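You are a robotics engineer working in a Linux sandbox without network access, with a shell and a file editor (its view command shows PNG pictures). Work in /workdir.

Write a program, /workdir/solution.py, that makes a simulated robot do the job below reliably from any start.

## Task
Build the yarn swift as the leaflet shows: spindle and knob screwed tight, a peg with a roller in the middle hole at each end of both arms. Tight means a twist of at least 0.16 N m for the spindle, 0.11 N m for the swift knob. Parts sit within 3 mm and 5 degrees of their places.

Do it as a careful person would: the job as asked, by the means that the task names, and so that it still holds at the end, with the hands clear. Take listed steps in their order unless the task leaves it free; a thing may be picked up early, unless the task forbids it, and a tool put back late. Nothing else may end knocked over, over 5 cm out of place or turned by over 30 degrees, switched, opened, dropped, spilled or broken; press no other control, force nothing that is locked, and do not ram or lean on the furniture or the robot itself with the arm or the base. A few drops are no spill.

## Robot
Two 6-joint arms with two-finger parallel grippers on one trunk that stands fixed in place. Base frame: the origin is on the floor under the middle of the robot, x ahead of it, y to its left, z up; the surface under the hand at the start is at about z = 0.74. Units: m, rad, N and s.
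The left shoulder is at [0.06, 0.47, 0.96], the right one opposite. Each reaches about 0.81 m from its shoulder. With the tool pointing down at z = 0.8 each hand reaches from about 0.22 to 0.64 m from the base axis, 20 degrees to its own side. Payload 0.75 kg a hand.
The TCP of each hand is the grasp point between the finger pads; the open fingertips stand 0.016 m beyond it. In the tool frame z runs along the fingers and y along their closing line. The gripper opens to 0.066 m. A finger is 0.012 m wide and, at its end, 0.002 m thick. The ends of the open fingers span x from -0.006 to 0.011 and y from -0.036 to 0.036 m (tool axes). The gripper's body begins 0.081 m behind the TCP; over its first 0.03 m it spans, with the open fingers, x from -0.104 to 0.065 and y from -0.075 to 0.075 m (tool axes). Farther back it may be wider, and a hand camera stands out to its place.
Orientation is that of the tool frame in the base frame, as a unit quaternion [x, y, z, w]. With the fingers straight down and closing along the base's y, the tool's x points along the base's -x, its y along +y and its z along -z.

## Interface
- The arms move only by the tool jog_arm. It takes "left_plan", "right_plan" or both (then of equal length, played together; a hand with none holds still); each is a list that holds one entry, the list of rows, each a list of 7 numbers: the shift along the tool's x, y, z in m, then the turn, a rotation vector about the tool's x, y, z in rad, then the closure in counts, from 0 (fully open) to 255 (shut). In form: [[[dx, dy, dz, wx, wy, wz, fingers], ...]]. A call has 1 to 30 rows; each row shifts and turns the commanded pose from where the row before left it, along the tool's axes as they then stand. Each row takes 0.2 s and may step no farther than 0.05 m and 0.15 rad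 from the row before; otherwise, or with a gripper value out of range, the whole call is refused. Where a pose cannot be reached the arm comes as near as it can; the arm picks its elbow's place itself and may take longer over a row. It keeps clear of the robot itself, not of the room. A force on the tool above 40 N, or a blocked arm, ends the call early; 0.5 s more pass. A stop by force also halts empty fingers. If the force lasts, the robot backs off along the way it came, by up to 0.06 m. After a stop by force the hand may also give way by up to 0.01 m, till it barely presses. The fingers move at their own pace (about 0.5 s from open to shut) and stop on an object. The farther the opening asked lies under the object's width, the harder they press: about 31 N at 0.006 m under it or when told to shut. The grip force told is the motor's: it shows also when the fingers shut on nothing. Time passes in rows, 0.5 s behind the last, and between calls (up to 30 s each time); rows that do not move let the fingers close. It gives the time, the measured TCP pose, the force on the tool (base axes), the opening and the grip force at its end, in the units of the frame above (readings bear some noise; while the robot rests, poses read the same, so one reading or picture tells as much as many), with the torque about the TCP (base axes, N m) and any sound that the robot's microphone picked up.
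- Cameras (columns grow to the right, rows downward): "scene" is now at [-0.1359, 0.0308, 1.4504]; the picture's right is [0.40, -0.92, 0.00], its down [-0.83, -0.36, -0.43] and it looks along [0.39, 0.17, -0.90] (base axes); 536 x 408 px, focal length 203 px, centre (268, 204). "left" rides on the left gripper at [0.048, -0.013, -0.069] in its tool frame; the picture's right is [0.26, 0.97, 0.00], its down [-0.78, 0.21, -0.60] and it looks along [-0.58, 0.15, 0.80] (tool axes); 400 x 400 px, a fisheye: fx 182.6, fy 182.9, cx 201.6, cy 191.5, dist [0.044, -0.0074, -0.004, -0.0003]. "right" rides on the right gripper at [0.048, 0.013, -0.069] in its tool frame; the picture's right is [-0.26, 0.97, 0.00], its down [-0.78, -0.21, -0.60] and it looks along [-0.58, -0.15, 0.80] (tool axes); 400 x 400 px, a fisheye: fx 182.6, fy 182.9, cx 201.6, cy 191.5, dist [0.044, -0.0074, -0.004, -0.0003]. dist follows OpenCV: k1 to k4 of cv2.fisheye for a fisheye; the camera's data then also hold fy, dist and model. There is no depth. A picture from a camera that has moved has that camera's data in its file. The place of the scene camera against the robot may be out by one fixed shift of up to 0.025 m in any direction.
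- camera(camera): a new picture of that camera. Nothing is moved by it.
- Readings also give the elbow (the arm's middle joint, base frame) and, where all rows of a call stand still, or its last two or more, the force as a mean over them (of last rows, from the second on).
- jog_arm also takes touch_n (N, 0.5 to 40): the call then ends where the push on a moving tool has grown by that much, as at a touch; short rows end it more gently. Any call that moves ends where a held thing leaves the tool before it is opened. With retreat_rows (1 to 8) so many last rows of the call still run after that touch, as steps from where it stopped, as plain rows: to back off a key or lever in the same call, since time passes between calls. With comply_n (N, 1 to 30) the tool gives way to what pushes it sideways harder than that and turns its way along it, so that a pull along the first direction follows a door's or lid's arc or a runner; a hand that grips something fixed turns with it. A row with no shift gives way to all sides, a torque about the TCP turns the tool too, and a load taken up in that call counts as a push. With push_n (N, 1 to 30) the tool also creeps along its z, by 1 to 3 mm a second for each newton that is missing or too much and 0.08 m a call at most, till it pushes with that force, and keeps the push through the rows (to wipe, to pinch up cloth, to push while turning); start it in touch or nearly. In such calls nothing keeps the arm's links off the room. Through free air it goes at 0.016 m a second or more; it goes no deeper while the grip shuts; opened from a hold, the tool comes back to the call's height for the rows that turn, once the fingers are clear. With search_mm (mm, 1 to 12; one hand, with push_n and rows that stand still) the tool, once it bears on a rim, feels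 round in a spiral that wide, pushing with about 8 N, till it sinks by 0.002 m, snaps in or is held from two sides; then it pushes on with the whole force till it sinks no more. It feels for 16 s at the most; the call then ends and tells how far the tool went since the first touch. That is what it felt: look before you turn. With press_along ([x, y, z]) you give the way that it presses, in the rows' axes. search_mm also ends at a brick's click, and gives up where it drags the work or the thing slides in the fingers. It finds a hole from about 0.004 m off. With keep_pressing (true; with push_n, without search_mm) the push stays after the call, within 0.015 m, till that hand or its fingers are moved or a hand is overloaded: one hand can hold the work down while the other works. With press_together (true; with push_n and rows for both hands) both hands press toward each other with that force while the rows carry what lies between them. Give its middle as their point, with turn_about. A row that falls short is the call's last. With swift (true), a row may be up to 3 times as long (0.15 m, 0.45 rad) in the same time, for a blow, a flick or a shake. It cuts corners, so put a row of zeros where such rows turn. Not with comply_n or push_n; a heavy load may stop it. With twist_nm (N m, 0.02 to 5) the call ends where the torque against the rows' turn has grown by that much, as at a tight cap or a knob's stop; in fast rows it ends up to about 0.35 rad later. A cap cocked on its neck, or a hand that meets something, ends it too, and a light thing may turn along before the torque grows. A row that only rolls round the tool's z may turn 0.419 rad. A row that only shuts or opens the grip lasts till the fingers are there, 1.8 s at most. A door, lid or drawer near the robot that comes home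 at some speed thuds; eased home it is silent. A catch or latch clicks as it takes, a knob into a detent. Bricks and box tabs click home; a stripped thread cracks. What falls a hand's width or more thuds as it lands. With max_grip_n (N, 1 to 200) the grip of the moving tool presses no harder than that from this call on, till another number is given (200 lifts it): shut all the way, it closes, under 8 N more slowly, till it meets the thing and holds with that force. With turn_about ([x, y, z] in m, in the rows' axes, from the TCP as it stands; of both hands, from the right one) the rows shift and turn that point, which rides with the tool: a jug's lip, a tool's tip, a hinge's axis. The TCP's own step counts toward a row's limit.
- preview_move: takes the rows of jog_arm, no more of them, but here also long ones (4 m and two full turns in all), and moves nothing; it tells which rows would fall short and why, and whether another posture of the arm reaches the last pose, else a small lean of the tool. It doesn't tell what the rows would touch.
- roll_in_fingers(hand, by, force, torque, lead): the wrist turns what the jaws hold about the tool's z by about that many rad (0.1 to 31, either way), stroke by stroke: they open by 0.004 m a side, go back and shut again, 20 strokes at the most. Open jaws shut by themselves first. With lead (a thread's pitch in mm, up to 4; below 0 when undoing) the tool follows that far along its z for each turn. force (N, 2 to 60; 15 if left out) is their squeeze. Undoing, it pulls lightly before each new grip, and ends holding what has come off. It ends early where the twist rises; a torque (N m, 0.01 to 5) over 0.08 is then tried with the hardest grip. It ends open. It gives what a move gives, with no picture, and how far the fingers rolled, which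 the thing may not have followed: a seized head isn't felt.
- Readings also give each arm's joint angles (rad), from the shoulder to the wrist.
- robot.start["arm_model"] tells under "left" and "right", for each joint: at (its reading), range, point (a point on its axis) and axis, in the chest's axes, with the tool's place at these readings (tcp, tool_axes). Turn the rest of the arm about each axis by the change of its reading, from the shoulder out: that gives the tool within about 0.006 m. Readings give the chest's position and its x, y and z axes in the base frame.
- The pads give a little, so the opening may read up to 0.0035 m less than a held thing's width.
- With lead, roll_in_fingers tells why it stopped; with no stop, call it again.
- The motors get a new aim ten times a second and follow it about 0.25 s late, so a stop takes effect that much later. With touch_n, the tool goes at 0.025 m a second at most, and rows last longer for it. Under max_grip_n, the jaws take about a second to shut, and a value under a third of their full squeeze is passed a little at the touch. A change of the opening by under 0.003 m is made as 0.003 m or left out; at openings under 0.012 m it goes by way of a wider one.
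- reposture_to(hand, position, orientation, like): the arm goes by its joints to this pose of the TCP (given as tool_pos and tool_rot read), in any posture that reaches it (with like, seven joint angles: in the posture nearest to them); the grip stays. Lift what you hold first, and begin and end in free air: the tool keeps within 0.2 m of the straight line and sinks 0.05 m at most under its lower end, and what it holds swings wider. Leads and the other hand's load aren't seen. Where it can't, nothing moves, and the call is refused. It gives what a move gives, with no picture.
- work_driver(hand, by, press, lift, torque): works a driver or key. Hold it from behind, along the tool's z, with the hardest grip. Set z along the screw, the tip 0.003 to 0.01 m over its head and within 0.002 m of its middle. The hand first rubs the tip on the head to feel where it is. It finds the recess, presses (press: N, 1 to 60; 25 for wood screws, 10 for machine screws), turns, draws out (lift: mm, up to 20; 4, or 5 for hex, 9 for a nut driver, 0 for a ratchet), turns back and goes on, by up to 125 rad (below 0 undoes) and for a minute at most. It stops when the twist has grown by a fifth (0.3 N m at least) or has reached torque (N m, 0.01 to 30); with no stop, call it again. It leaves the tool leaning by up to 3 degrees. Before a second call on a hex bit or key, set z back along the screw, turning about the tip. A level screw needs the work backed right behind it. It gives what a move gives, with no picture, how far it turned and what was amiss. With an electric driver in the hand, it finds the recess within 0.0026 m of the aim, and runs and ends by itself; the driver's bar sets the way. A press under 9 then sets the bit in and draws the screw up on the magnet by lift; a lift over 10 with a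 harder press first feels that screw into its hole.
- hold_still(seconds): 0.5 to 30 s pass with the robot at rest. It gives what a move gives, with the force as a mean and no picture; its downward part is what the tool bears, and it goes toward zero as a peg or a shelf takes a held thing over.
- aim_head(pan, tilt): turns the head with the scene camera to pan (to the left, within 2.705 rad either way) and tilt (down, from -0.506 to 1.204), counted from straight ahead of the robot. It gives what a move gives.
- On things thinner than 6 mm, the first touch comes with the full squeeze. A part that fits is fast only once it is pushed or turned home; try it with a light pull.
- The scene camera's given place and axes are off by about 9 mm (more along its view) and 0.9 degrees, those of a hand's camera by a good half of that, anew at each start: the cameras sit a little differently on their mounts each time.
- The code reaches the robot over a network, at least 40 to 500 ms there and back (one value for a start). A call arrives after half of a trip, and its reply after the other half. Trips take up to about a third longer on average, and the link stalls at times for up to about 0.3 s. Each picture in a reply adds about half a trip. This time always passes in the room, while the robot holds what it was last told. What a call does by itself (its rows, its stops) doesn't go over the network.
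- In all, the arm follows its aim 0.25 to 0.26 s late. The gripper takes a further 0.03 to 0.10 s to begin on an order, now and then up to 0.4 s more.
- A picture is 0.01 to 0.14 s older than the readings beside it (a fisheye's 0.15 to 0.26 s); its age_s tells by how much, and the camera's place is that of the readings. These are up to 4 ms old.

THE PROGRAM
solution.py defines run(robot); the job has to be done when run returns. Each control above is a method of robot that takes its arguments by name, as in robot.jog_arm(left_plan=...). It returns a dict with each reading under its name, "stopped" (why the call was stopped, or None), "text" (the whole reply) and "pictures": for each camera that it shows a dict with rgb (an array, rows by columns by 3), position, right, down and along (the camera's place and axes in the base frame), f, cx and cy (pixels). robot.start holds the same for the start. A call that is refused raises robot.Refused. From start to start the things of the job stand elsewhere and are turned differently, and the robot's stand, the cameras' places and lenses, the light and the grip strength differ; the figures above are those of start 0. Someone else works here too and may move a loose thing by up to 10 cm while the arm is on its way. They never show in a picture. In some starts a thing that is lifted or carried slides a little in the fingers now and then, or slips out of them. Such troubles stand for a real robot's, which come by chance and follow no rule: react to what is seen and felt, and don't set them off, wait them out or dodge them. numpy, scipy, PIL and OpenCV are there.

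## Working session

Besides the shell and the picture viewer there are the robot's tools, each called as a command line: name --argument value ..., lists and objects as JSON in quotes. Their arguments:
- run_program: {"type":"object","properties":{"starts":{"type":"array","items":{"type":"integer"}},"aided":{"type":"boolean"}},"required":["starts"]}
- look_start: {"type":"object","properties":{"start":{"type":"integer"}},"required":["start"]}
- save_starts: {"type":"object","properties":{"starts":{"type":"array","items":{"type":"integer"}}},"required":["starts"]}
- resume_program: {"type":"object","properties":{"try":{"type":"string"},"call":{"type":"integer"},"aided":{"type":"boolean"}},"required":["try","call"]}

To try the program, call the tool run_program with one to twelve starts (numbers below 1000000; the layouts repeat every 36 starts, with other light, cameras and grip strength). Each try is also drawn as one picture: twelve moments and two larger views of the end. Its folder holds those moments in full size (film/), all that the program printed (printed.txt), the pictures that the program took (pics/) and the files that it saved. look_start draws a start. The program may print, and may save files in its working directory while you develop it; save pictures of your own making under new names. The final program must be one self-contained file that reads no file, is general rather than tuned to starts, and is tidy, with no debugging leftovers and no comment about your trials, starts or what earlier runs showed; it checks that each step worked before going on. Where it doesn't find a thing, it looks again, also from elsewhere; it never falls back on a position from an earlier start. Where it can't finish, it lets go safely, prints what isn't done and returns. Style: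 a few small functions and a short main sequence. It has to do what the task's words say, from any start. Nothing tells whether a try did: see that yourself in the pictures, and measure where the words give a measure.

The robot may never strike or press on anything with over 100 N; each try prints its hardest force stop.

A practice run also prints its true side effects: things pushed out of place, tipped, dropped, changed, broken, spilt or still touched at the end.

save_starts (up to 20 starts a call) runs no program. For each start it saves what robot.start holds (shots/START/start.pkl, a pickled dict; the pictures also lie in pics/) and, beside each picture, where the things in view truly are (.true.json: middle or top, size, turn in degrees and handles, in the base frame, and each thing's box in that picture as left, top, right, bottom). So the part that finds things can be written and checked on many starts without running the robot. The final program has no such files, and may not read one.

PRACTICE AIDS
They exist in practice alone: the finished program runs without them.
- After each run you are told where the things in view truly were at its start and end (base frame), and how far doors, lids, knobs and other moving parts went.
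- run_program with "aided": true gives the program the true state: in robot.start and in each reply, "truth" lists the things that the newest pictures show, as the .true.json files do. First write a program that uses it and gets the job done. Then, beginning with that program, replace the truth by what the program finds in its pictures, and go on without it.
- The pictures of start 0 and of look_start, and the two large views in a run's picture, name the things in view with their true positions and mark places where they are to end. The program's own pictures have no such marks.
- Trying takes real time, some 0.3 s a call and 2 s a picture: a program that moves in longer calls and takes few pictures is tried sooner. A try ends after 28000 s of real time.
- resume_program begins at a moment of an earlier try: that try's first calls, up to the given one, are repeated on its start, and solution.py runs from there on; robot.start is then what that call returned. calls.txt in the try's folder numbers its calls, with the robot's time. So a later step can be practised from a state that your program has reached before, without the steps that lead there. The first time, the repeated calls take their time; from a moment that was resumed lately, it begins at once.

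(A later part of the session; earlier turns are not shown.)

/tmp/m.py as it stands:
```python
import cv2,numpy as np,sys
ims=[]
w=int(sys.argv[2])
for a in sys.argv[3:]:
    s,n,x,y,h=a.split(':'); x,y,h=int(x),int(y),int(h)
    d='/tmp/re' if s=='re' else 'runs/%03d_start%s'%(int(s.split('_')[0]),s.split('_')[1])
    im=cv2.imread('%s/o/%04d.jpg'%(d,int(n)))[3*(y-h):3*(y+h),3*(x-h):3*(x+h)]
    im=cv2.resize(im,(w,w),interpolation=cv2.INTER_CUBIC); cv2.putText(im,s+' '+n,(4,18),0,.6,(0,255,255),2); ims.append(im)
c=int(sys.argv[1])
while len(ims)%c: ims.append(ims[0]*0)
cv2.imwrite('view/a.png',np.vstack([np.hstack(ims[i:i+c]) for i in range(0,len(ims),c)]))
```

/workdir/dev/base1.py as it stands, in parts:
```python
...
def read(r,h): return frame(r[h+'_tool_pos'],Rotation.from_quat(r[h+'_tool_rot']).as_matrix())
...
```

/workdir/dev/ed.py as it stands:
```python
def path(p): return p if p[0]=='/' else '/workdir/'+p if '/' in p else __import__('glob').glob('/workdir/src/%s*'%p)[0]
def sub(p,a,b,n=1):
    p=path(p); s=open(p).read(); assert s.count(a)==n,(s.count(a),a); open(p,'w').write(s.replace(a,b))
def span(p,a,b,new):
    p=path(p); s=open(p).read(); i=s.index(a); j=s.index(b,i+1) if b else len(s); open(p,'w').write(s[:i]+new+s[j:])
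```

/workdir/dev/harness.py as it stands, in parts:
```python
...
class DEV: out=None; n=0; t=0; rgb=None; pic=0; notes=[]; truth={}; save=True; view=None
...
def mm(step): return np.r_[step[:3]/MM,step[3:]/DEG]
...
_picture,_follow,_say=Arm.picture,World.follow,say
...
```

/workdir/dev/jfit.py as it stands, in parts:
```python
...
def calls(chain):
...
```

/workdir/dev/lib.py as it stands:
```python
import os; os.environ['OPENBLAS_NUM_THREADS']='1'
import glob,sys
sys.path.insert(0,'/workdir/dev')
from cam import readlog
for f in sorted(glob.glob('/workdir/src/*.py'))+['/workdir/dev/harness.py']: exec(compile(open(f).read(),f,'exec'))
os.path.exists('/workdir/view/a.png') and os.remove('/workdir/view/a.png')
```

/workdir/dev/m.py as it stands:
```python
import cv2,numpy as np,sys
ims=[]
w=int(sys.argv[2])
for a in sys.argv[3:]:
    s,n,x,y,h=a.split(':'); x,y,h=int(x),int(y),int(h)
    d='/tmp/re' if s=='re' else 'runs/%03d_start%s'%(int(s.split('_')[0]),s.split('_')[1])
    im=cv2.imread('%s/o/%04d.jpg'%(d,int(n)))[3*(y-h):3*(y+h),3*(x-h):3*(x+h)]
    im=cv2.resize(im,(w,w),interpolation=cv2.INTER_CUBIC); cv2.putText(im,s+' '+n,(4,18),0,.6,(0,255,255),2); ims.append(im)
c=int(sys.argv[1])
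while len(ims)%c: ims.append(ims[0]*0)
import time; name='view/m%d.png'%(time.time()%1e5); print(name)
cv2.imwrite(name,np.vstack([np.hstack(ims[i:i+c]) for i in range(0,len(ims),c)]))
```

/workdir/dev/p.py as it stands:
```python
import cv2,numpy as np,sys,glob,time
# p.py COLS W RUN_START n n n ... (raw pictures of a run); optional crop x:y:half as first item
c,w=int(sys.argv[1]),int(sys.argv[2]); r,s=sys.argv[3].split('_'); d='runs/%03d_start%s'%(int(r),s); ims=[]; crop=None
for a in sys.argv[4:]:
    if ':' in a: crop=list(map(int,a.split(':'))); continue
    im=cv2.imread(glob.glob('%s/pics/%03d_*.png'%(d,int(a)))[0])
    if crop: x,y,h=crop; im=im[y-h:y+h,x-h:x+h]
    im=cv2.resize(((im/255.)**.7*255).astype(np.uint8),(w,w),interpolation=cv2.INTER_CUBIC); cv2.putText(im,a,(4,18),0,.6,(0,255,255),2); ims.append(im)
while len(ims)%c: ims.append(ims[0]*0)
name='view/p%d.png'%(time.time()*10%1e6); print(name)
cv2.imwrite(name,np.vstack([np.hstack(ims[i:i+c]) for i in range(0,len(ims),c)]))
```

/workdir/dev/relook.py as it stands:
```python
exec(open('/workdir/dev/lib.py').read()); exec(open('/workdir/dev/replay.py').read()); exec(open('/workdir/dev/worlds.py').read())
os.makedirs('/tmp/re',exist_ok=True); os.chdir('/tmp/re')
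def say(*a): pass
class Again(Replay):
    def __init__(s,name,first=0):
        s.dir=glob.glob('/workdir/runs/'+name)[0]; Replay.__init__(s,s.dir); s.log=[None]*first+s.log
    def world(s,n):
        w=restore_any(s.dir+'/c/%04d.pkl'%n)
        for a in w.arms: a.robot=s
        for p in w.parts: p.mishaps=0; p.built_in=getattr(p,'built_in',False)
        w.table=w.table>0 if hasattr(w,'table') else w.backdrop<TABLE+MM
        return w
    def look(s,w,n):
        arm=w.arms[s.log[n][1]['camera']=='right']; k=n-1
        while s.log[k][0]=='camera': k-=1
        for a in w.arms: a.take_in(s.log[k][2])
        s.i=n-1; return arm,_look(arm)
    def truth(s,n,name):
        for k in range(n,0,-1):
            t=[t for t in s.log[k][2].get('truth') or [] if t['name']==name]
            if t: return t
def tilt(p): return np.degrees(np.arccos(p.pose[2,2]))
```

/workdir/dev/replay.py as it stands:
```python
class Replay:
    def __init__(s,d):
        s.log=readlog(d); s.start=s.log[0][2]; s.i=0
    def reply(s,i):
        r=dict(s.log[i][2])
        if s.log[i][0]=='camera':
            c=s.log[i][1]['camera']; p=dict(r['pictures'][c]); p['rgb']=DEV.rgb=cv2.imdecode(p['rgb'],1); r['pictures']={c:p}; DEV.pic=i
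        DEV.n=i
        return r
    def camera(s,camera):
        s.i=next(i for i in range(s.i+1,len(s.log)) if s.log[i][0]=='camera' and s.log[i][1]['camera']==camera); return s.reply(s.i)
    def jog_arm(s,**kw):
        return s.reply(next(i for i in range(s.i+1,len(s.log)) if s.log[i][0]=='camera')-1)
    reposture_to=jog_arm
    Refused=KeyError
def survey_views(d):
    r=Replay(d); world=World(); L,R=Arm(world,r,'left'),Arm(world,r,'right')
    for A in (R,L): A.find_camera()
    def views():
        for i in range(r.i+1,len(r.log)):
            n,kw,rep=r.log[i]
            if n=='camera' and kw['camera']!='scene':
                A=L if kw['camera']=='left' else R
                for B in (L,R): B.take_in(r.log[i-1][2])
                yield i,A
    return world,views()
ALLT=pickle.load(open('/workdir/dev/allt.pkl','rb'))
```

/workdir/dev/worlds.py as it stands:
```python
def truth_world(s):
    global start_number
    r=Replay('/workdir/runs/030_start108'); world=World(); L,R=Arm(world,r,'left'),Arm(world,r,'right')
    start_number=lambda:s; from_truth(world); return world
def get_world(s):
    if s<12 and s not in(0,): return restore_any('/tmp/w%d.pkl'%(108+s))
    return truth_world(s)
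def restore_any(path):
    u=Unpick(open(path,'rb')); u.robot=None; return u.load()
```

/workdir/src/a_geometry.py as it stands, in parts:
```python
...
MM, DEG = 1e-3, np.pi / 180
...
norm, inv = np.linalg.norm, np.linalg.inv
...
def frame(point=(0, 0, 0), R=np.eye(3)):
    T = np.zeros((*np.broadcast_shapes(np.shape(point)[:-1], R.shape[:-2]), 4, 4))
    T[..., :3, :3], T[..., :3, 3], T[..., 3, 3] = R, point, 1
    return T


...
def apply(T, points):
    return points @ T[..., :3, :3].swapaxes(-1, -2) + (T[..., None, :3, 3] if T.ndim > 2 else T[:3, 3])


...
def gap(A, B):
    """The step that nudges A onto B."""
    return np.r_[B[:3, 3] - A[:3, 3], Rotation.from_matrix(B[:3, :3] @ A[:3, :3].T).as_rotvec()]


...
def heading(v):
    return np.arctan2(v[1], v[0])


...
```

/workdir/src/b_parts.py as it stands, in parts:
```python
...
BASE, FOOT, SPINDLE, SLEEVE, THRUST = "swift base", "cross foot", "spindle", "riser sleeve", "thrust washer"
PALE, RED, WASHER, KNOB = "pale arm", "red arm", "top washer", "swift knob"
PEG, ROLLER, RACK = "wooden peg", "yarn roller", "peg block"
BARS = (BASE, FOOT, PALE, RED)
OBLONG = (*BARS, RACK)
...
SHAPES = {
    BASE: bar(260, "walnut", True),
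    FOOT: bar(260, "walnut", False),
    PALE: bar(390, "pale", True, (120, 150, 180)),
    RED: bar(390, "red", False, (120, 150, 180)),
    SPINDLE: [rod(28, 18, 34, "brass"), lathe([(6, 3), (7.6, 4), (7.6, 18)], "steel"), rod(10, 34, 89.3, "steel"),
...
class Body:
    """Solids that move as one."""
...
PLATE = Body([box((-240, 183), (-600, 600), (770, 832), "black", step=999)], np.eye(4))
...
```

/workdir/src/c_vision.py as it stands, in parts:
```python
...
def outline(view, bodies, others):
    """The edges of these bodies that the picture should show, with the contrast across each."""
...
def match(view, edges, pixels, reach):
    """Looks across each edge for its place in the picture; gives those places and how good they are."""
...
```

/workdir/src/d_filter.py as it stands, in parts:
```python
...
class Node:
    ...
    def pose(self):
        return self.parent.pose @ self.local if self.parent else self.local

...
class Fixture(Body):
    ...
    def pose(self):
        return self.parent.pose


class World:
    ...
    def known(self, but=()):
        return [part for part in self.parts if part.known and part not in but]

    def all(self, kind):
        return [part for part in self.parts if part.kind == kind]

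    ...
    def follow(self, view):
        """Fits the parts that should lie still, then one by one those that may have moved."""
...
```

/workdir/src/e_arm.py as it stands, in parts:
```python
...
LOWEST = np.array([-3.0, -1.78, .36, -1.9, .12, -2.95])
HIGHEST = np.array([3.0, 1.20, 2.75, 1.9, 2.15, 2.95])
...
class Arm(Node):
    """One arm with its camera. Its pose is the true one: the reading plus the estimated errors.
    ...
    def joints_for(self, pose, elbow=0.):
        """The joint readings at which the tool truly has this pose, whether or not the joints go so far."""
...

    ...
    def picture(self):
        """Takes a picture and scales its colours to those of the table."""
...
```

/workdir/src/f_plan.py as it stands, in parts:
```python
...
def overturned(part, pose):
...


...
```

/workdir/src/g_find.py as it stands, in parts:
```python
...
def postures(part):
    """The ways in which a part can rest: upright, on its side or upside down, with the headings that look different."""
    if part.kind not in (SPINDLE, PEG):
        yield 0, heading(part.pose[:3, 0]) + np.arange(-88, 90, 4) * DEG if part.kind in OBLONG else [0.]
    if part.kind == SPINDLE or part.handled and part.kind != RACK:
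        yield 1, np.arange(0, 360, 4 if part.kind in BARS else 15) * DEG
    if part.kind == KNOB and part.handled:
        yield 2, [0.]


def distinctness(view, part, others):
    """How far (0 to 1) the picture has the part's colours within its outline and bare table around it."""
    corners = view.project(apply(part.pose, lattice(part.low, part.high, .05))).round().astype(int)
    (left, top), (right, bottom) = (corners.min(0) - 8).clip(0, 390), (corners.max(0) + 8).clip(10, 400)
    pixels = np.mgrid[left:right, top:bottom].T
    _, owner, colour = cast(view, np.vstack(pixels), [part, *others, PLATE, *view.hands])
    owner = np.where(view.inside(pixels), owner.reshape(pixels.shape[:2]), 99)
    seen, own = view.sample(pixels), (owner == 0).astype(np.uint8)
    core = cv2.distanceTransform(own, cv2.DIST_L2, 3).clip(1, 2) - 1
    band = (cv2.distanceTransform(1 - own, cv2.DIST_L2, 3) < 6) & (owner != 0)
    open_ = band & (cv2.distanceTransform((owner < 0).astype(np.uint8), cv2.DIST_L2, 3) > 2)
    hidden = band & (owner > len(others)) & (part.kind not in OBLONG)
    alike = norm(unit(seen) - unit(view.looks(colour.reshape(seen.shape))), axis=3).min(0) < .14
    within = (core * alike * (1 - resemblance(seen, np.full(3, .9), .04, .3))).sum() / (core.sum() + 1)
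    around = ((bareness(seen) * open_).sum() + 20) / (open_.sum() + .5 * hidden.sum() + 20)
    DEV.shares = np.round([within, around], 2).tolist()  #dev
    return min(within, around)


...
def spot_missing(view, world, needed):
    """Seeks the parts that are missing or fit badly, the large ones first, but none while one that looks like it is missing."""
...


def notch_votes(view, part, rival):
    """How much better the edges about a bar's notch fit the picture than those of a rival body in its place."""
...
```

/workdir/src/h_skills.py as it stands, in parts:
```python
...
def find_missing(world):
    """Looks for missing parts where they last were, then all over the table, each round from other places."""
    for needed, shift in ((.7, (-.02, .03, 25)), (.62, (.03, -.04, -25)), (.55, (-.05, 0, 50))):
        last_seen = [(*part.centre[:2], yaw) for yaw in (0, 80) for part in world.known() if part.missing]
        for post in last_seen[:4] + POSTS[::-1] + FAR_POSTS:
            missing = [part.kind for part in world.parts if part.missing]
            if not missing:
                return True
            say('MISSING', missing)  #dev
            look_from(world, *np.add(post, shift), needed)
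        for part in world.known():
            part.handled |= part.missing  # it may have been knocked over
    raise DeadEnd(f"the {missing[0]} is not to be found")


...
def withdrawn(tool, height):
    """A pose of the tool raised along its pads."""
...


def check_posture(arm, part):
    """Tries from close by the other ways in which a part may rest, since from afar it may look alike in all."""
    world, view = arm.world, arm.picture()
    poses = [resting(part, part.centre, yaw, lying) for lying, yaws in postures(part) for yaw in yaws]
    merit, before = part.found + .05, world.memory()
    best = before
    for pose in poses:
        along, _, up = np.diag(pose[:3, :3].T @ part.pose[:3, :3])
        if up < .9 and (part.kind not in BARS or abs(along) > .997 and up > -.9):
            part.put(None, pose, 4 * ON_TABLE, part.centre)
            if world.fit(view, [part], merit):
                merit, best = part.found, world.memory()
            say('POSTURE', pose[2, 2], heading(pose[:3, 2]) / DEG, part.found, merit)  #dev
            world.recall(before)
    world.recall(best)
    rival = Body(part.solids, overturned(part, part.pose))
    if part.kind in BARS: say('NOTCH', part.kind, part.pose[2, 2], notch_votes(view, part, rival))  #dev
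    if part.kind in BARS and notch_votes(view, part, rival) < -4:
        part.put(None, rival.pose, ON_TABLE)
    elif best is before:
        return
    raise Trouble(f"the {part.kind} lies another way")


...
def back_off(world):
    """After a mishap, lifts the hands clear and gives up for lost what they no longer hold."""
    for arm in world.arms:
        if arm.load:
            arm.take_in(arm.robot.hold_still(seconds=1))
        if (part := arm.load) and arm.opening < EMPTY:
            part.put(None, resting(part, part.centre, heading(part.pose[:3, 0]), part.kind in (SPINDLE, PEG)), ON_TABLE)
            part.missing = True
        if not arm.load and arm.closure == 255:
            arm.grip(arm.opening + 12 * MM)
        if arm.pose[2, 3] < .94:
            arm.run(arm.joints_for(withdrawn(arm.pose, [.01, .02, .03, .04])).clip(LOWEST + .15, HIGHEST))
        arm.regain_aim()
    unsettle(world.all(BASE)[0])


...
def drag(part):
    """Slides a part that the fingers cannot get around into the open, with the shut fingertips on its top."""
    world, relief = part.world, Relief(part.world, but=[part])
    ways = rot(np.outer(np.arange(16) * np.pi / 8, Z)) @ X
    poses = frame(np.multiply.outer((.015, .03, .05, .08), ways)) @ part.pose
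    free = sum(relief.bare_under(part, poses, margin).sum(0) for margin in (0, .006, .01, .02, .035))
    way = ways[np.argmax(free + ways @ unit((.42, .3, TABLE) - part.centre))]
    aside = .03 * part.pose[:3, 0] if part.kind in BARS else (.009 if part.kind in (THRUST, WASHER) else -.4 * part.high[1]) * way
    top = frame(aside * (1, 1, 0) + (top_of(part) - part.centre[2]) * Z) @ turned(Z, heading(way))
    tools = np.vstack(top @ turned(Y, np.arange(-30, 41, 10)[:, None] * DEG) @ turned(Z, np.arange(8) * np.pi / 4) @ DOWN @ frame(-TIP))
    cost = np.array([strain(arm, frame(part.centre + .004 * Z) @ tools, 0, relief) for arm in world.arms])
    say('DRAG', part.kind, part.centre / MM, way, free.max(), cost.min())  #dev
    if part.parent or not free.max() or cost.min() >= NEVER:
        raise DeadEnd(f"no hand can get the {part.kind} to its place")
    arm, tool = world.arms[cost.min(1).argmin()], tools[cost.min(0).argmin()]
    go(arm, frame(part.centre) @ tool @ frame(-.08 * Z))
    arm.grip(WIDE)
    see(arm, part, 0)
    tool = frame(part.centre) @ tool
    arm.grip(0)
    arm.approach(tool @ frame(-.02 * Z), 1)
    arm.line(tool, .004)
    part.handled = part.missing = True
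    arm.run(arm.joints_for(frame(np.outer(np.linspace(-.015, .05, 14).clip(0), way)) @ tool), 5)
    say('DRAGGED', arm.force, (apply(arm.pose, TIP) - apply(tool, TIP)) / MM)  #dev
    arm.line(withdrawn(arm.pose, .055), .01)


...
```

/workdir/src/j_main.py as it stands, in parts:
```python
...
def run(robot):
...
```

```bash
cd /workdir && sed -n 110,156p src/e_arm.py; grep -h "would meet" runs/05[5-9]*/log.txt runs/06*/log.txt | cut -c1-150 | head; grep -l "would meet" runs/05[5-9]*/log.txt runs/06*/log.txt; python3 - <<'E'
exec(open('/workdir/dev/relook.py').read())
A=Again('064_start1015')
for n in (193,196,197,199,200):
    r=A.log[n][2]; print(n,A.log[n][0],r.get('left_tool_pos'),r.get('left_elbow'),[v for k,v in r.items() if k.startswith('left_joint')])
    T=frame(r['left_tool_pos'],Rotation.from_quat(r['left_tool_rot']).as_matrix()); print('  wrist',(T[:3,3]-.1998*T[:3,2])/MM,'x',T[:3,0])
E
```

```text
        """Commands these poses, a row each, and keeps track of where the robot is aiming."""
        for first in range(0, len(aims), 30):
            poses = [self.aim, *aims[first:first + 30]]
            rows = [[*gap(np.eye(4), inv(a) @ b).tolist(), self.closure] for a, b in zip(poses, poses[1:])]
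            reply = self.take_in(self.robot.jog_arm(**{self.name + "_plan": [rows]}))
            short = max(map(float, re.findall(r"short by ([\d.]+) m", reply["text"])), default="out of reach" in reply["text"])
            self.aim, self.aim_known = poses[-1], self.aim_known and "out of reach" not in reply["text"]
            if reply["stopped"] or short > 6 * MM or norm(gap(self.aim, self.reading)[:3]) > .07:
                self.aim, self.aim_known = self.reading, False
                raise Trouble(reply["stopped"] or "the hand fell short of its aim")
            if self.load and self.opening < EMPTY:
                raise Trouble(f"the {self.load.kind} has slipped out")

    def regain_aim(self):
        """Tells the robot, in free air, to aim just where it is thought to."""
        if not self.aim_known:
            joints = self.joints.clip(LOWEST + .15, HIGHEST - .1)
            pose = forward(self.side, joints)[0]
            try:
                self.take_in(self.robot.reposture_to(
                    hand=self.name, position=pose[:3, 3].tolist(), like=np.insert(joints, 2, 0).tolist(),
                    orientation=Rotation.from_matrix(pose[:3, :3]).as_quat().tolist()))
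            except self.robot.Refused as refusal:
                raise Trouble(refusal) from None
            self.aim, self.aim_known = pose, True

    def run(self, way, push=0., trust=0.):
        """Goes through these joint angles, aiming off by what sag, friction and a downward push will take.

        Trust is the share of the remaining miss that is put down to sag.
        """
        aims, levers = [self.aim], -forward(self.side, way)[1][:, 2]
        for row, (last, joints, lever) in enumerate(zip([self.joints, *way], way, levers), 1):
            bent = lever * np.interp(row, (0, 3 if push else 1), (self.push, push)) / STIFFNESS
            self.lead = np.clip(self.lead + 2 * (joints - last), -LAG - 2 * LIFT_LAG * lever, LAG)
            self.lead[1] *= push <= 0
            aim = np.clip(joints + self.sag + self.lead + bent, LOWEST, HIGHEST)
            aims += list(between(aims[-1], forward(self.side, aim)[0], .048))
        self.push = push
        self.send(aims[1:])
        self.sag += trust * np.clip(way[-1] - self.joints, -.02, .02)

    def line(self, pose, pace=.02, trust=0.):
        """Moves straight to a pose, by at most pace a row."""
        self.run(self.joints_for(between(self.pose, pose, pace)), trust=trust)

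    def approach(self, pose, trust):
[1002 1652] CALL jog_arm {} None right hand out of reach, approached as far as the arm can: row 5 (row 5: the arm would meet the robot's body; short b
[1027 1702] CALL jog_arm {} None right hand out of reach, approached as far as the arm can: row 6 (row 6: the arm would meet the robot's body; short b
[1090 1816] CALL jog_arm {} None right hand out of reach, approached as far as the arm can: row 5 (row 5: the arm would meet the robot's body; short b
[1090 2249] CALL jog_arm {} None right hand out of reach, approached as far as the arm can: row 5 (row 5: the arm would meet the robot's body; short b
[197 410] CALL jog_arm {} None left hand out of reach, approached as far as the arm can: row 5 (row 5: the arm would meet the robot's body; short by 0
[199 410] CALL jog_arm {} None left hand out of reach, approached as far as the arm can: row 1 (row 1: the arm would meet the robot's body; short by 0
[200 411] CALL jog_arm {} None left hand out of reach, approached as far as the arm can: row 1 (row 1: the arm would meet the robot's body; short by 0
runs/060_start3610/log.txt
runs/060_start3616/log.txt
runs/064_start1015/log.txt
193 jog_arm [0.3542, 0.2282, 0.7575] [0.1669, 0.283, 1.1782] [[1.052, 0.583, 0.0, 2.321, -1.85, 0.784, -1.859]]
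  wrist [201.3 222.2 886. ] x [ 0. -1.  0.]
196 jog_arm [0.3301, 0.2277, 0.7588] [0.15, 0.2759, 1.179] [[1.138, 0.579, 0.0, 2.356, -1.778, 0.827, -1.817]]
  wrist [175.4 219.7 885. ] x [ 0.1 -1.   0. ]
197 jog_arm [0.302, 0.2261, 0.7792] [0.1231, 0.2871, 1.196] [[1.237, 0.49, 0.0, 2.405, -1.646, 0.843, -1.864]]
  wrist [147.5 217.6 905.6] x [ 0.1 -1.   0. ]
199 jog_arm [0.302, 0.2261, 0.7793] [0.1231, 0.2871, 1.196] [[1.237, 0.49, 0.0, 2.405, -1.644, 0.843, -1.866]]
  wrist [147.5 217.6 905.7] x [ 0.1 -1.   0. ]
200 jog_arm [0.3007, 0.2257, 0.7791] [0.123, 0.2862, 1.1968] [[1.243, 0.49, 0.0, 2.405, -1.639, 0.845, -1.868]]
  wrist [146.2 217.2 905.5] x [ 0.1 -1.   0. ]
```

```bash
cd /workdir && python3 - <<'E'
exec(open('dev/ed.py').read())
sub('h_',"part.handled |= part.missing  # it may","part.handled |= bool(part.missing)  # it may")
sub('h_',"""            arm.run(arm.joints_for(withdrawn(arm.pose, [.01, .02, .03, .04])).clip(LOWEST + .15, HIGHEST))
""","""            rise = raised if apply(arm.pose, -.2 * Z)[0] < PLATE.high[0] + .03 else withdrawn  # the wrist keeps off the robot
            arm.run(arm.joints_for(rise(arm.pose, [.01, .02, .03, .04])).clip(LOWEST + .15, HIGHEST))
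""")
span('g_','    if part.kind not in (SPINDLE, PEG):\n        yield 0','\n\ndef distinctness','''    yaws = heading(part.pose[:3, 0]) + np.arange(-88, 90, 4) * DEG if part.kind in OBLONG else [0.]
    if part.kind not in (SPINDLE, PEG):
        yield 0, yaws
    if part.kind == SPINDLE or part.handled and part.kind != RACK:
        yield 1, np.arange(0, 360, 4 if part.kind in BARS else 15) * DEG
    if part.kind in (KNOB, PALE, RED) and part.handled:
        yield 2, yaws
''')
E
cat > /tmp/t2.py <<'E'
exec(open('/workdir/dev/relook.py').read())
import re
DEV.save=False
def parts_of(view,p,pose,lim=.02):
    edges = outline(view, [Body(p.solids, pose)], p.world.known(but=[p])); edges = edges[abs(edges["local"][:, 0]) < lim]
    return (edges["weight"] @ match(view, edges, edges["pixel"], 1)[1], edges["weight"].sum()) if len(edges) else (0,0)
out={k:[] for k in BARS}
for d in sorted(glob.glob('/workdir/runs/06[02]_*'))[int(sys.argv[1])::2]+['064_start1013','064_start1008','064_start1012']*int(sys.argv[1]):
    A=Again(os.path.basename(d)); L=open(A.dir+'/log.txt').read().split('\n')
    for l in L:
        m=re.match(r'\[(\d+) \d+\] route (swift base|cross foot) ',l)
        if m and ' 1000.0 ' not in l:
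            n=int(m.group(1))+1
            if d[:3]=='064' and n-1 not in (122,123,169): continue
            while A.log[n][0]!='camera': n+=1
            w=A.world(n-1); arm,_=A.look(w,n)
            p=w.all(m.group(2))[0]
            if p.found<.35: continue
            a,b=parts_of(arm.view,p,p.pose),parts_of(arm.view,p,overturned(p,p.pose))
            if p.kind==FOOT: a,b=b,a
            out[p.kind].append('*'*(d[:3]=='064')+'%.0f/%.0f'%(a[0]-b[0],a[1]-b[1]))
for k in BARS[:2]: print(k,*out[k])
E
(timeout 200 python3 /tmp/t2.py 0 & timeout 200 python3 /tmp/t2.py 1; wait)
```

```text
swift base 37/49 19/40 33/64 43/56 35/47 6/-42 29/54 35/49 33/47 30/34 41/53 32/43 32/42 34/46 30/43
cross foot -39/-15 -31/-14 -27/7 -38/14 -15/-2 -34/-10 -36/-11 -34/-13 -36/-14 -37/-6 -25/-16 -22/-14 -36/9
swift base 33/52 26/3 37/53 39/54 30/35 31/55 51/66 27/45 55/71 42/50 23/35 30/49 32/48 35/45 33/42 33/40 *-8/37 *8/54
cross foot -35/-4 -23/-6 -36/-8 -18/-7 -41/-1 -30/13 -25/-6 -28/-9 -38/-11 -35/-15 -35/-4 -34/-5 -36/-9 *12/-14
```

```bash
cd /workdir && H=12 W=200 dev/l 64 1013 122 127 'wobble|VOTES'; cat > /tmp/t4.py <<'E'
exec(open('/workdir/dev/relook.py').read())
DEV.save=False
def parts_of(view,p,pose,lim=.02):
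    edges = outline(view, [Body(p.solids, pose)], p.world.known(but=[p])); edges = edges[abs(edges["local"][:, 0]) < lim]
    return (edges["weight"] @ match(view, edges, edges["pixel"], 1)[1], edges["weight"].sum()) if len(edges) else (0,0)
for d,k,lo,hi in (('064_start1013',FOOT,92,147),('064_start1008',BASE,139,180),('064_start1012',BASE,117,134),('064_start1009',FOOT,102,133),('064_start1008',BASE,221,250)):
    A=Again(d); o=[]
    for n in range(lo,hi):
        if A.log[n][0]=='camera' and A.log[n][1]['camera']=='left':
            w=A.world(n-1); p=w.all(k)[0]
            if p.parent or abs(p.pose[2,2])<.9: continue
            p.solids=SHAPES[k]
            if p.pose[2,2]<0: p.local=overturned(p,p.local)
            arm,_=A.look(w,n)
            a,b=parts_of(arm.view,p,p.pose),parts_of(arm.view,p,overturned(p,p.pose))
            o.append('%d z%.0f f%.2f %.0f/%.0f v %.0f/%.0f;'%(n,arm.pose[2,3]*1000,p.found,*a,*b))
    print(d,k,*o)
E
python3 /tmp/t4.py; python3 dev/m.py 3 500 64_1013:125:200:110:90 64_1009:111:200:110:90 64_1008:226:200:110:90
```

```text
[122 232] SEEN foot:418/0.61 base:72/0.65 pale:352/0.97 red:210/0.99 sleeve:49/1.00
[122 232] SPOT cross foot [0.84, 0.84, 0.7] 417.72 0.619 [439. 457. 750.] [1.0, 0.98] True
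[122 232] VOTES [70, 103] swift base
[122 232] VOTES [118, 116] pale arm
[122 232] route cross foot 0.004 stop 0 left pitch 0.0 width 28.0
[125 238] SEEN foot:535/0.76 base:95/0.91 pale:221/1.00
[126 238] POSTURE 0.0 68.0 0.166 0.807
[126 238] POSTURE 0.0 72.0 0.387 0.807
[126 238] POSTURE 0.0 -112.0 0.354 0.807
[126 238] POSTURE 0.0 -108.0 0.0 0.807
[126 238] NOTCH cross foot 1.0 4.868
[127 242] approach [-0.5 -1. 0.5 0.1 0.3 -0.2]
064_start1013 cross foot 93 z801 f0.51 19/117 v 93/113; 97 z829 f0.79 74/117 v 86/100; 100 z789 f0.71 81/131 v 107/130; 117 z814 f0.77 79/123 v 93/103; 122 z963 f0.61 51/74 v 51/56; 125 z829 f0.76 74/114 v 86/100; 126 z829 f0.75 74/114 v 88/102; 129 z789 f0.71 79/130 v 95/131; 145 z815 f0.71 40/83 v 55/77;
064_start1008 swift base 140 z802 f0.49 27/140 v 56/88; 144 z828 f0.66 73/153 v 82/91; 147 z788 f0.58 70/163 v 80/95; 164 z815 f0.61 62/163 v 68/93; 169 z960 f0.70 45/66 v 45/46; 172 z829 f0.65 59/126 v 67/89; 173 z829 f0.66 56/135 v 68/90; 176 z829 f0.50 41/114 v 45/70; 177 z829 f0.71 34/114 v 47/71;
064_start1012 swift base 118 z817 f0.57 36/99 v 29/52; 123 z960 f0.75 36/58 v 38/43; 126 z829 f0.63 38/106 v 30/52; 127 z829 f0.61 39/109 v 28/51; 130 z829 f0.49 37/123 v 38/73; 131 z828 f0.46 23/129 v 35/77;
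064_start1009 cross foot 103 z812 f0.69 53/84 v 18/99; 108 z962 f0.96 61/68 v 23/40; 111 z830 f0.73 64/118 v 26/104; 112 z830 f0.70 64/119 v 22/103; 115 z789 f0.62 48/91 v 16/93; 131 z819 f0.67 62/122 v 23/130;
064_start1008 swift base 222 z802 f0.96 116/139 v 20/87; 226 z827 f0.81 121/151 v 68/91; 227 z827 f0.83 122/151 v 66/89; 230 z788 f0.77 131/165 v 73/96; 247 z815 f0.80 121/157 v 67/94;
view/m31197.png
```

```bash
cd /workdir; sed -n 168,186p src/e_arm.py; cat > /tmp/t5.py <<'E'
exec(open('/workdir/dev/relook.py').read())
DEV.save=False
for d,k,n in (('064_start1013',FOOT,126),('064_start1008',BASE,173),('064_start1012',BASE,127),('064_start1009',FOOT,112),('064_start1008',BASE,227)):
    A=Again(d); w=A.world(n-1); p=w.all(k)[0]; arm=w.arms[0]; A.i=n-1
    view=_picture(arm)
    v=lambda: round(float(notch_votes(view,p,Body(p.solids,overturned(p,p.pose)))),1)
    a=v(); before=inv(arm.camera.pose)@p.pose; _follow(w,view); print(d,a,v(),mm(gap(before,inv(arm.camera.pose)@p.pose)))
E
python3 /tmp/t5.py
```

```text
    def steady_twist(self):
        return np.mean([self.twist] + [self.robot.hold_still(seconds=.5)[self.name + "_ft_torque"][2] for _ in range(3)])

    def picture(self):
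        """Takes a picture and scales its colours to those of the table."""
        kept = np.exp(-.02 - norm(self.joints - self.looked_at) / .8)
        wobble, cov = slice(self.block.start, self.block.start + 6), self.world.cov
        self.local, self.looked_at = self.local * np.r_[[kept] * 6, [1] * 12], self.joints
        cov[wobble] *= kept
        cov[:, wobble] *= kept
        cov[wobble, wobble] += np.diag((1 - kept ** 2) * WOBBLE ** 2 + spread(0, 0, 0, .1, .1, .4) ** 2)
        hands = [Fixture(arm, fingers(arm.opening) + knuckles(arm.opening) + [PALM] * (arm is not self)) for arm in self.world.arms]
        view = View(self.robot.camera(camera=self.name)["pictures"][self.name], self.camera, hands)
        pixels = np.mgrid[10:400:12, 10:300:12].reshape(2, -1).T
        x, y, _ = view.on_plane(pixels, TABLE).T
        bare = view.inside(pixels) & (.2 < x) & (x < .65) & (-.35 < y) & (y < .85)
        colours = view.sample(pixels[None])[0]
        bare &= cast(view, pixels, [PLATE, *hands, *self.world.known()])[1] < 0
        bare &= resemblance(colours, self.table_colour, .08, 1.5) > .5
064_start1013 4.9 -20.1 [ 1.  -0.1 -0.3  0.1  0.3  0.2]
064_start1008 -25.7 -34.0 [-0.   0.1 -0.1  0.1  0.   0. ]
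064_start1012 -18.9 -17.9 [ 0. -0.  0.  0.  0.  0.]
064_start1009 29.9 34.1 [-0.1  0.2  0.  -0.  -0.   0.1]
064_start1008 24.4 25.6 [ 0.   0.1 -0.3  0.1 -0.  -0. ]
```

```bash
cd /workdir && python3 - <<'E'
exec(open('dev/ed.py').read())
sub('h_',"""    world, view = arm.world, arm.picture()
    poses = [resting""","""    world, view = arm.world, arm.picture()
    world.follow(view)
    poses = [resting""")
sub('h_',"notch_votes(view, part, rival) < -4","notch_votes(view, part, rival) < -7")
E
for d in runs/063_*; do echo $d $(wc -l < $d/calls.txt) $(grep reposture $d/calls.txt | awk '{printf "%s@%d ",$1,$2}'); done; grep -vE "jog_arm$|camera$|hold_still$|reposture_to$" runs/063_start5026/calls.txt | head; grep -h "CALL" runs/06[0-2]*/log.txt | grep -iE "force" | cut -c1-140 | head
```

```text
runs/063_start5014 1305 1@0 8@4
runs/063_start5017 1315 1@0 8@7
runs/063_start5023 549 1@0 8@6 63@157
runs/063_start5026 1279 1@0 8@5 106@226 447@741
runs/063_start5027 1175 1@0 8@5
runs/063_start5029 1253 1@0 8@5
runs/063_start5032 411 1@0 8@6 183@348
runs/063_start5034 1312 1@0 8@6
runs/063_start5035 1231 1@0 8@5 60@135
runs/063_start5036 1145 1@0 8@5 387@655
runs/063_start5037 1342 1@0 8@4
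runs/063_start5038 1371 1@0 8@6
[1080 1797] CALL jog_arm {} stopped in row 4 (right hand): the force on the tool passed its limit at 40 N (the readings are from after the s
```

```bash
cd /workdir && for r in 92,110 420,452; do sed -n ${r}p runs/063_start5026/calls.txt | awk '{printf "%s:%.0f:%s ", $1,$2,substr($4,1,1)}'; echo; done; python3 - <<'E'
import glob,os
d='runs/063_start5026'; cams=[int(l.split()[0]) for l in open(d+'/calls.txt') if l.split()[-1]=='camera']
pics=sorted([int(os.path.basename(p).split('_')[0]) for p in glob.glob(d+'/pics/*.png')])[3:]
print(len(cams),len(pics)); print([(c,p) for c,p in zip(cams,pics) if 88<c<114 or 415<c<455])
E
f=$(grep -l "force on the tool passed" runs/06[0-2]*/log.txt); echo $f; grep -B14 -A3 "force on the tool passed" $f | grep -vE "SEEN|wobble" | cut -c1-170
```

```text
92:175:j 93:175:c 94:177:j 95:181:j 96:182:j 97:182:c 98:214:j 99:214:c 100:215:j 101:218:j 102:219:j 103:223:j 104:224:j 105:226:j 106:227:r 107:233:j 108:234:j 109:235:j 110:235:c 
420:705:j 421:705:c 422:708:j 423:708:c 424:709:j 425:710:j 426:711:j 427:712:j 428:714:j 429:714:c 430:716:j 431:720:j 432:723:j 433:723:c 434:725:j 435:728:j 436:728:c 437:729:j 438:730:j 439:731:j 440:732:j 441:734:j 442:734:c 443:737:j 444:738:h 445:739:j 446:740:j 447:741:r 448:743:j 449:745:j 450:745:c 451:754:j 452:756:j 
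277 277
[(90, 112), (93, 115), (97, 120), (99, 123), (110, 135), (113, 139), (419, 464), (421, 466), (423, 468), (429, 474), (433, 479), (436, 482), (442, 488), (450, 496), (453, 499), (454, 500)]
runs/060_start3610/log.txt
[1068 1767] LINE UP [-14.9  -8.8   6.8] [  7.7  18.7 -20.8]
[1069 1770] approach [ 16.9 -28.1 -15.7   8.3  18.9 -21.3]
[1070 1770] LINE UP [-14.9  -6.7   7.4] [  8.   19.3 -22.2]
[1071 1773] approach [ 18.4 -31.6 -16.5   9.8  21.6 -24.5]
[1072 1773] LINE UP [-16.  -10.3   7.6] [  9.7  21.6 -24.3]
[1073 1776] approach [ 20.1 -34.9 -17.1   9.8  21.7 -24.9]
[1074 1776] LINE UP [-17.5 -13.5   7.6] [  9.7  21.9 -24.7]
[1075 1779] approach [ 22.  -34.6 -16.6  10.   21.5 -24.8]
[1080 1797] CALL jog_arm {} stopped in row 4 (right hand): the force on the tool passed its limit at 40 N (the readings are from after the stop); the commanded pose is no
[1080 1797] TROUBLE stopped in row 4 (right hand): the force on the tool passed its limit at 40 N (the readings are from after the stop); the commanded pose is now the me
[1081 1799] CALL hold_still {'seconds': 1} None stops so far: 1, the hardest at 40 N
[1082 1800] CALL jog_arm {} None stops so far: 1, the hardest at 40 N
[1083 1801] CALL reposture_to {'hand': 'right', 'position': [0.3908921527520379, -0.08515787183831149, 0.821129907725881], 'like': [1.1279364604944835, 0.5938307808204001
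```

```bash
cd /workdir && ls runs/063_start5026/pics | grep png | sed 's/_left.png//; s/_right.png/R/' | sort -n | sed -n 20,52p | tr '\n' ' '; sed -n 60,98p runs/063_start5026/calls.txt | awk '{printf "%s:%.0f:%s ", $1,$2,substr($4,1,1)}'; f=$(python3 dev/p.py 4 380 63_5026 $(ls runs/063_start5026/pics | grep png | sed 's/_.*//' | sort -n | awk '$1>=98 && $1<=143' | tail -8)); cp $f view/cur.png
```

```text
050R 053R 056R 058R 064 067 074 076 079 085 089 092 099 102 104 112 115 120 123 135 139 140 143 150 153 156 163 169 170 173 180 182 184 60:136:j 61:136:c 62:138:j 63:139:j 64:140:j 65:141:j 66:143:j 67:143:c 68:144:j 69:147:j 70:147:c 71:149:j 72:151:j 73:152:c 74:153:j 75:154:j 76:155:j 77:156:j 78:158:j 79:158:c 80:160:j 81:160:c 82:163:j 83:163:c 84:164:j 85:165:j 86:166:j 87:167:j 88:169:j 89:171:j 90:171:c 91:173:j 92:175:j 93:175:c 94:177:j 95:181:j 96:182:j 97:182:c 98:214:j 
```

View /workdir/view/cur.png

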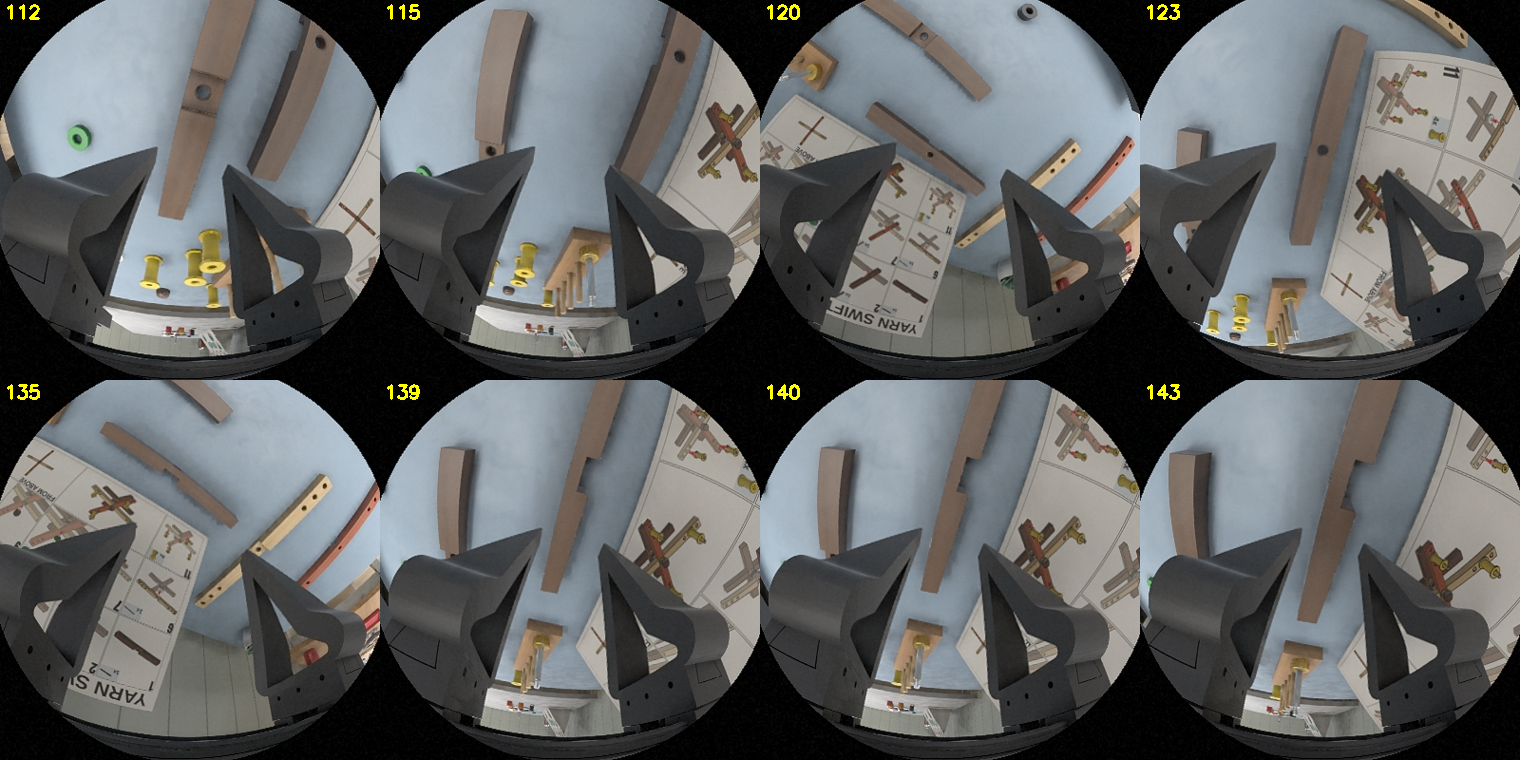

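```bash
cd /workdir; python3 - <<'E'
exec(open('dev/ed.py').read())
sub('h_',"    aside = .03 * part.pose[:3, 0] if part.kind in BARS else (.009 if part.kind in (THRUST, WASHER) else -.4 * part.high[1]) * way\n",
"    aside = .03 * part.pose[:3, 0] * (part.kind in BARS) + (.009 if part.kind in (THRUST, WASHER) else -.4 * part.high[1]) * way\n")
E
cat > /tmp/t6.py <<'E'
exec(open('/workdir/dev/relook.py').read())
DEV.save=False
def say(*a):
    if a[0] in ('NOTCH',): print('  ',*a)
if sys.argv[1]=='0':
  for d,k,ns in (('064_start1010',PALE,(124,126)),('064_start1015',RED,(162,164,166,168)),('064_start1014',PALE,(143,)),('064_start1011',RED,(78,105))):
    A=Again(d)
    for n in ns:
        if A.log[n][0]!='camera': continue
        w=A.world(n-1); p=w.all(k)[0]; arm,_=A.look(w,n); p.missing=True; t=time.process_time(); spot_missing(arm.view,w,.7)
        print(d,n,p.missing,round(p.pose[2,2],2),round(p.found,2),A.truth(n,k)[0]['tilt'],'%.1fs'%(time.process_time()-t))
  for d,k,n in (('064_start1013',FOOT,126),('064_start1008',BASE,173),('064_start1008',BASE,177),('064_start1008',BASE,202),('064_start1015',RED,173),('064_start1015',RED,177),('064_start1014',PALE,147),('064_start1011',RED,109),('064_start1009',FOOT,112),('064_start1008',BASE,227),('064_start1012',BASE,187)):
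    A=Again(d); w=A.world(n-1); p=w.all(k)[0]; arm=w.arms[0]; A.i=n-1; z=p.pose[2,2]; Arm.picture=_picture
    try: check_posture(arm,p)
    except Trouble as e: print('   ',e)
    print(d,k,round(z,2),'->',round(p.pose[2,2],2),'true tilt',A.truth(n,k)[0]['tilt'])
else:
    A=Again('064_start1008')
    for n in [n for n in range(30,90) if A.log[n][0]=='camera'][::7]:
        w=A.world(n-1); arm,_=A.look(w,n); old={p:p.pose for p in w.known()}
        for p in w.known():
            p.missing=np.bool_(p.shown>20 and p.kind!=RACK); p.handled|=bool(p.missing)
        t=time.process_time(); spot_missing(arm.view,w,.62)
        print(n,'%.0fs'%(time.process_time()-t),[(p.kind[-5:],'?' if p.missing else round(norm(gap(old[p],p.pose)[:3])/MM)) for p in old if p.handled])
E
(timeout 250 python3 /tmp/t6.py 0 & timeout 250 python3 /tmp/t6.py 1 >/tmp/o1 2>&1; wait; cat /tmp/o1); grep -c MISSING runs/064_start1008/log.txt; grep -E "MISSING|STEP" runs/064_start1008/log.txt | uniq -f2 -c | head -5;  grep -E "MISSING|STEP" runs/064_start1014/log.txt | uniq -f2 -c | head -4;  grep -E "MISSING|STEP" runs/064_start1015/log.txt | uniq -f2 -c | head -4
```

```text
064_start1010 124 False -1.0 0.96 180 3.7s
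064_start1010 126 False -1.0 0.99 180 3.9s
064_start1015 168 True 1.0 0.86 180 0.2s
064_start1014 143 False 1.0 0.94 0 3.3s
064_start1011 78 False 1.0 0.93 0 3.4s
064_start1011 105 False -1.0 0.94 0 3.2s
   NOTCH cross foot 0.9999998507244473 -20.12687766655882
    the cross foot lies another way
064_start1013 cross foot 1.0 -> -1.0 true tilt 180
   NOTCH swift base 0.9999999535396177 -33.988466907952485
    the swift base lies another way
064_start1008 swift base 1.0 -> -1.0 true tilt 180
   NOTCH swift base -0.9999999665221758 34.465113838517446
064_start1008 swift base -1.0 -> -1.0 true tilt 180
   NOTCH swift base -0.0016280983856757564 44.356980839783624
064_start1008 swift base -0.0 -> -0.0 true tilt 90
   NOTCH red arm 0.9999988571287476 -27.821366422863154
    the red arm lies another way
064_start1015 red arm 1.0 -> -1.0 true tilt 180
   NOTCH red arm -0.9999991392205223 32.2026759254816
064_start1015 red arm -1.0 -> -1.0 true tilt 180
   NOTCH pale arm 0.9999953442464744 22.798068258457057
064_start1014 pale arm 1.0 -> 1.0 true tilt 0
   NOTCH red arm 0.999970877001508 33.9619349300362
064_start1011 red arm 1.0 -> 1.0 true tilt 0
   NOTCH cross foot 0.9999999996951093 34.06430431334828
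064_start1009 cross foot 1.0 -> 1.0 true tilt 0
   NOTCH swift base 0.9999999973586208 25.586470312286114
064_start1008 swift base 1.0 -> 1.0 true tilt 0
   NOTCH swift base 0.9999999973898894 25.177889095274498
064_start1012 swift base 1.0 -> 1.0 true tilt 0
31 4s [('asher', 2)]
46 12s [(' foot', '?'), (' base', '?'), ('e arm', '?'), ('d arm', '?'), ('indle', '?'), ('asher', '?'), ('oller', 71), ('oller', 214), ('oller', '?'), ('oller', '?')]
61 13s [(' foot', 145), (' base', '?'), ('e arm', '?'), ('d arm', '?'), ('asher', 0)]
75 0s []
23
      1 [0 0] STEP survey real 0
      1 [44 128] MISSING ['swift knob', 'wooden peg']
     21 [46 132] MISSING ['swift knob']
      1 [91 249] STEP experiment real 346
      1 [166 391] MISSING ['swift base']
      1 [0 0] STEP survey real 0
      4 [44 113] MISSING ['spindle', 'yarn roller', 'yarn roller']
     14 [52 130] MISSING ['spindle']
      1 [83 204] STEP experiment real 340
      1 [0 0] STEP survey real 0
     11 [44 121] MISSING ['red arm', 'swift knob']
      9 [67 174] MISSING ['swift knob']
      1 [87 217] STEP experiment real 364
```

```bash
cd /workdir && for f in runs/06[0-4]*/log.txt; do echo -n "$(echo $f | sed 's/runs.0//; s/_start/:/; s/.log.txt//')=$(grep -m1 'CHECKPOINT after survey' $f | sed 's/\[//; s/ .*//') "; done; echo; grep -E "SPOT swift knob" runs/064_start1008/log.txt | cut -c1-140; echo; grep -E "SPOT (spindle|yarn)" runs/064_start1014/log.txt | cut -c1-140; grep -oE "^\[[0-9]+|spindle:[0-9/.]+" runs/064_start1014/log.txt | grep -B1 spindle | grep -v '^--' | paste - - | tr '\n\t' '  ' | cut -c1-600; echo; grep -E "SPOT (red|swift knob)" runs/064_start1015/log.txt | cut -c1-140 | head -20;  grep -oE "^\[[0-9]+|red:[0-9/.]+" runs/064_start1015/log.txt | grep -B1 red | grep -v '^--' | paste - - | tr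 '\n\t' '  ' | cut -c1-300
```

```text
60:3601=45 60:3604=45 60:3607=87 60:3610=51 60:3613=45 60:3616=45 60:3619=49 60:3622=49 60:3625=45 60:3628=45 60:3631=49 60:3634=83 61:2083=45 61:4034=45 61:4038=45 61:4040=49 61:4043=45 61:4047=51 61:4049=45 61:4053=53 61:4056=49 61:4058=45 61:4059=51 61:4061=45 62:4104=45 62:4105=45 62:4106=45 62:4107=55 62:4109=45 62:4111=87 62:4113=45 62:4116=91 62:4118=45 62:4120=45 62:4122=45 62:4124=45 64:1008=91 64:1009=51 64:1010=45 64:1011=45 64:1012=45 64:1013=46 64:1014=83 64:1015=87 64:5023=45 64:5032=45 
[52 149] SPOT swift knob [0.39, 0.36] 42.338 0.822 [206. -86. 750.] [0.98, 0.69] False
[54 153] SPOT swift knob [0.46, 0.06] 36.069 0.753 [207. -86. 750.] [1.0, 0.68] False
[90 249] SPOT swift knob [0.48, 0.3] 38.723 0.799 [207. -86. 750.] [1.0, 0.75] True

[31 76] SPOT yarn roller [0.39, 0.28] 68.187 0.805 [345.   6. 765.] [0.96, 0.62] False
[31 76] SPOT yarn roller [0.39, 0.28] 68.187 0.804 [345.   6. 765.] [0.96, 0.62] False
[31 76] SPOT yarn roller [0.39, 0.28] 69.246 0.804 [345.   6. 765.] [0.96, 0.62] False
[31 76] SPOT yarn roller [0.39, 0.28] 68.246 0.805 [345.   6. 765.] [0.96, 0.62] False
[33 83] SPOT yarn roller [0.69, 0.67] 111.597 0.839 [347.   6. 765.] [0.95, 0.97] True
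[33 83] SPOT yarn roller [0.67, 0.41] 111.878 0.884 [315. -62. 765.] [0.96, 0.97] True
[33 83] SPOT yarn roller [0.41, 0.06] 86.174 0.708 [225.  -3. 765.] [0.98, 0.67] False
[33 83] SPOT yarn roller [0.41, 0.06] 86.174 0.708 [225.  -3. 765.] [0.98, 0.67] False
[52 130] SPOT yarn roller [0.69, 0.62] 110.8 0.853 [238. -91. 765.] [0.96, 0.96] True
[52 130] SPOT yarn roller [0.62, 0.35] 98.566 0.893 [228.  -2. 765.] [0.98, 0.93] True
[82 204] SPOT spindle [0.42, 0.41, 0.37] 14.66 0.761 [507.  51. 748.] None None
[82 204] SPOT spindle [0.42, 0.41, 0.37] 17.366 0.741 [466.  85. 750.] [0.79, 0.82] True

[67 174] SPOT red arm [0.73, 0.63, 0.47] 422.219 0.923 [532. 696. 750.] [0.96, 0.97] True
[86 217] SPOT swift knob [0.73, 0.41] 39.783 1.0 [ 333. -304.  750.] [1.0, 0.97] True
[69 red:419/0.97 [71 red:251/0.95 [73 red:247/0.94 [75 red:88/0.81 [82 red:62/0.97 [86 red:27/0.96 [91 red:280/1.00 [94 red:258/0.98 [100 red:199/0.99 [102 red:178/0.99 [104 red:186/0.89 [111 red:412/0.96 [115 red:431/0.89 [118 red:406/0.75 [124 red:267/0.71 [127 red:310/0.77 [129 red:329/0.63 [129 
```

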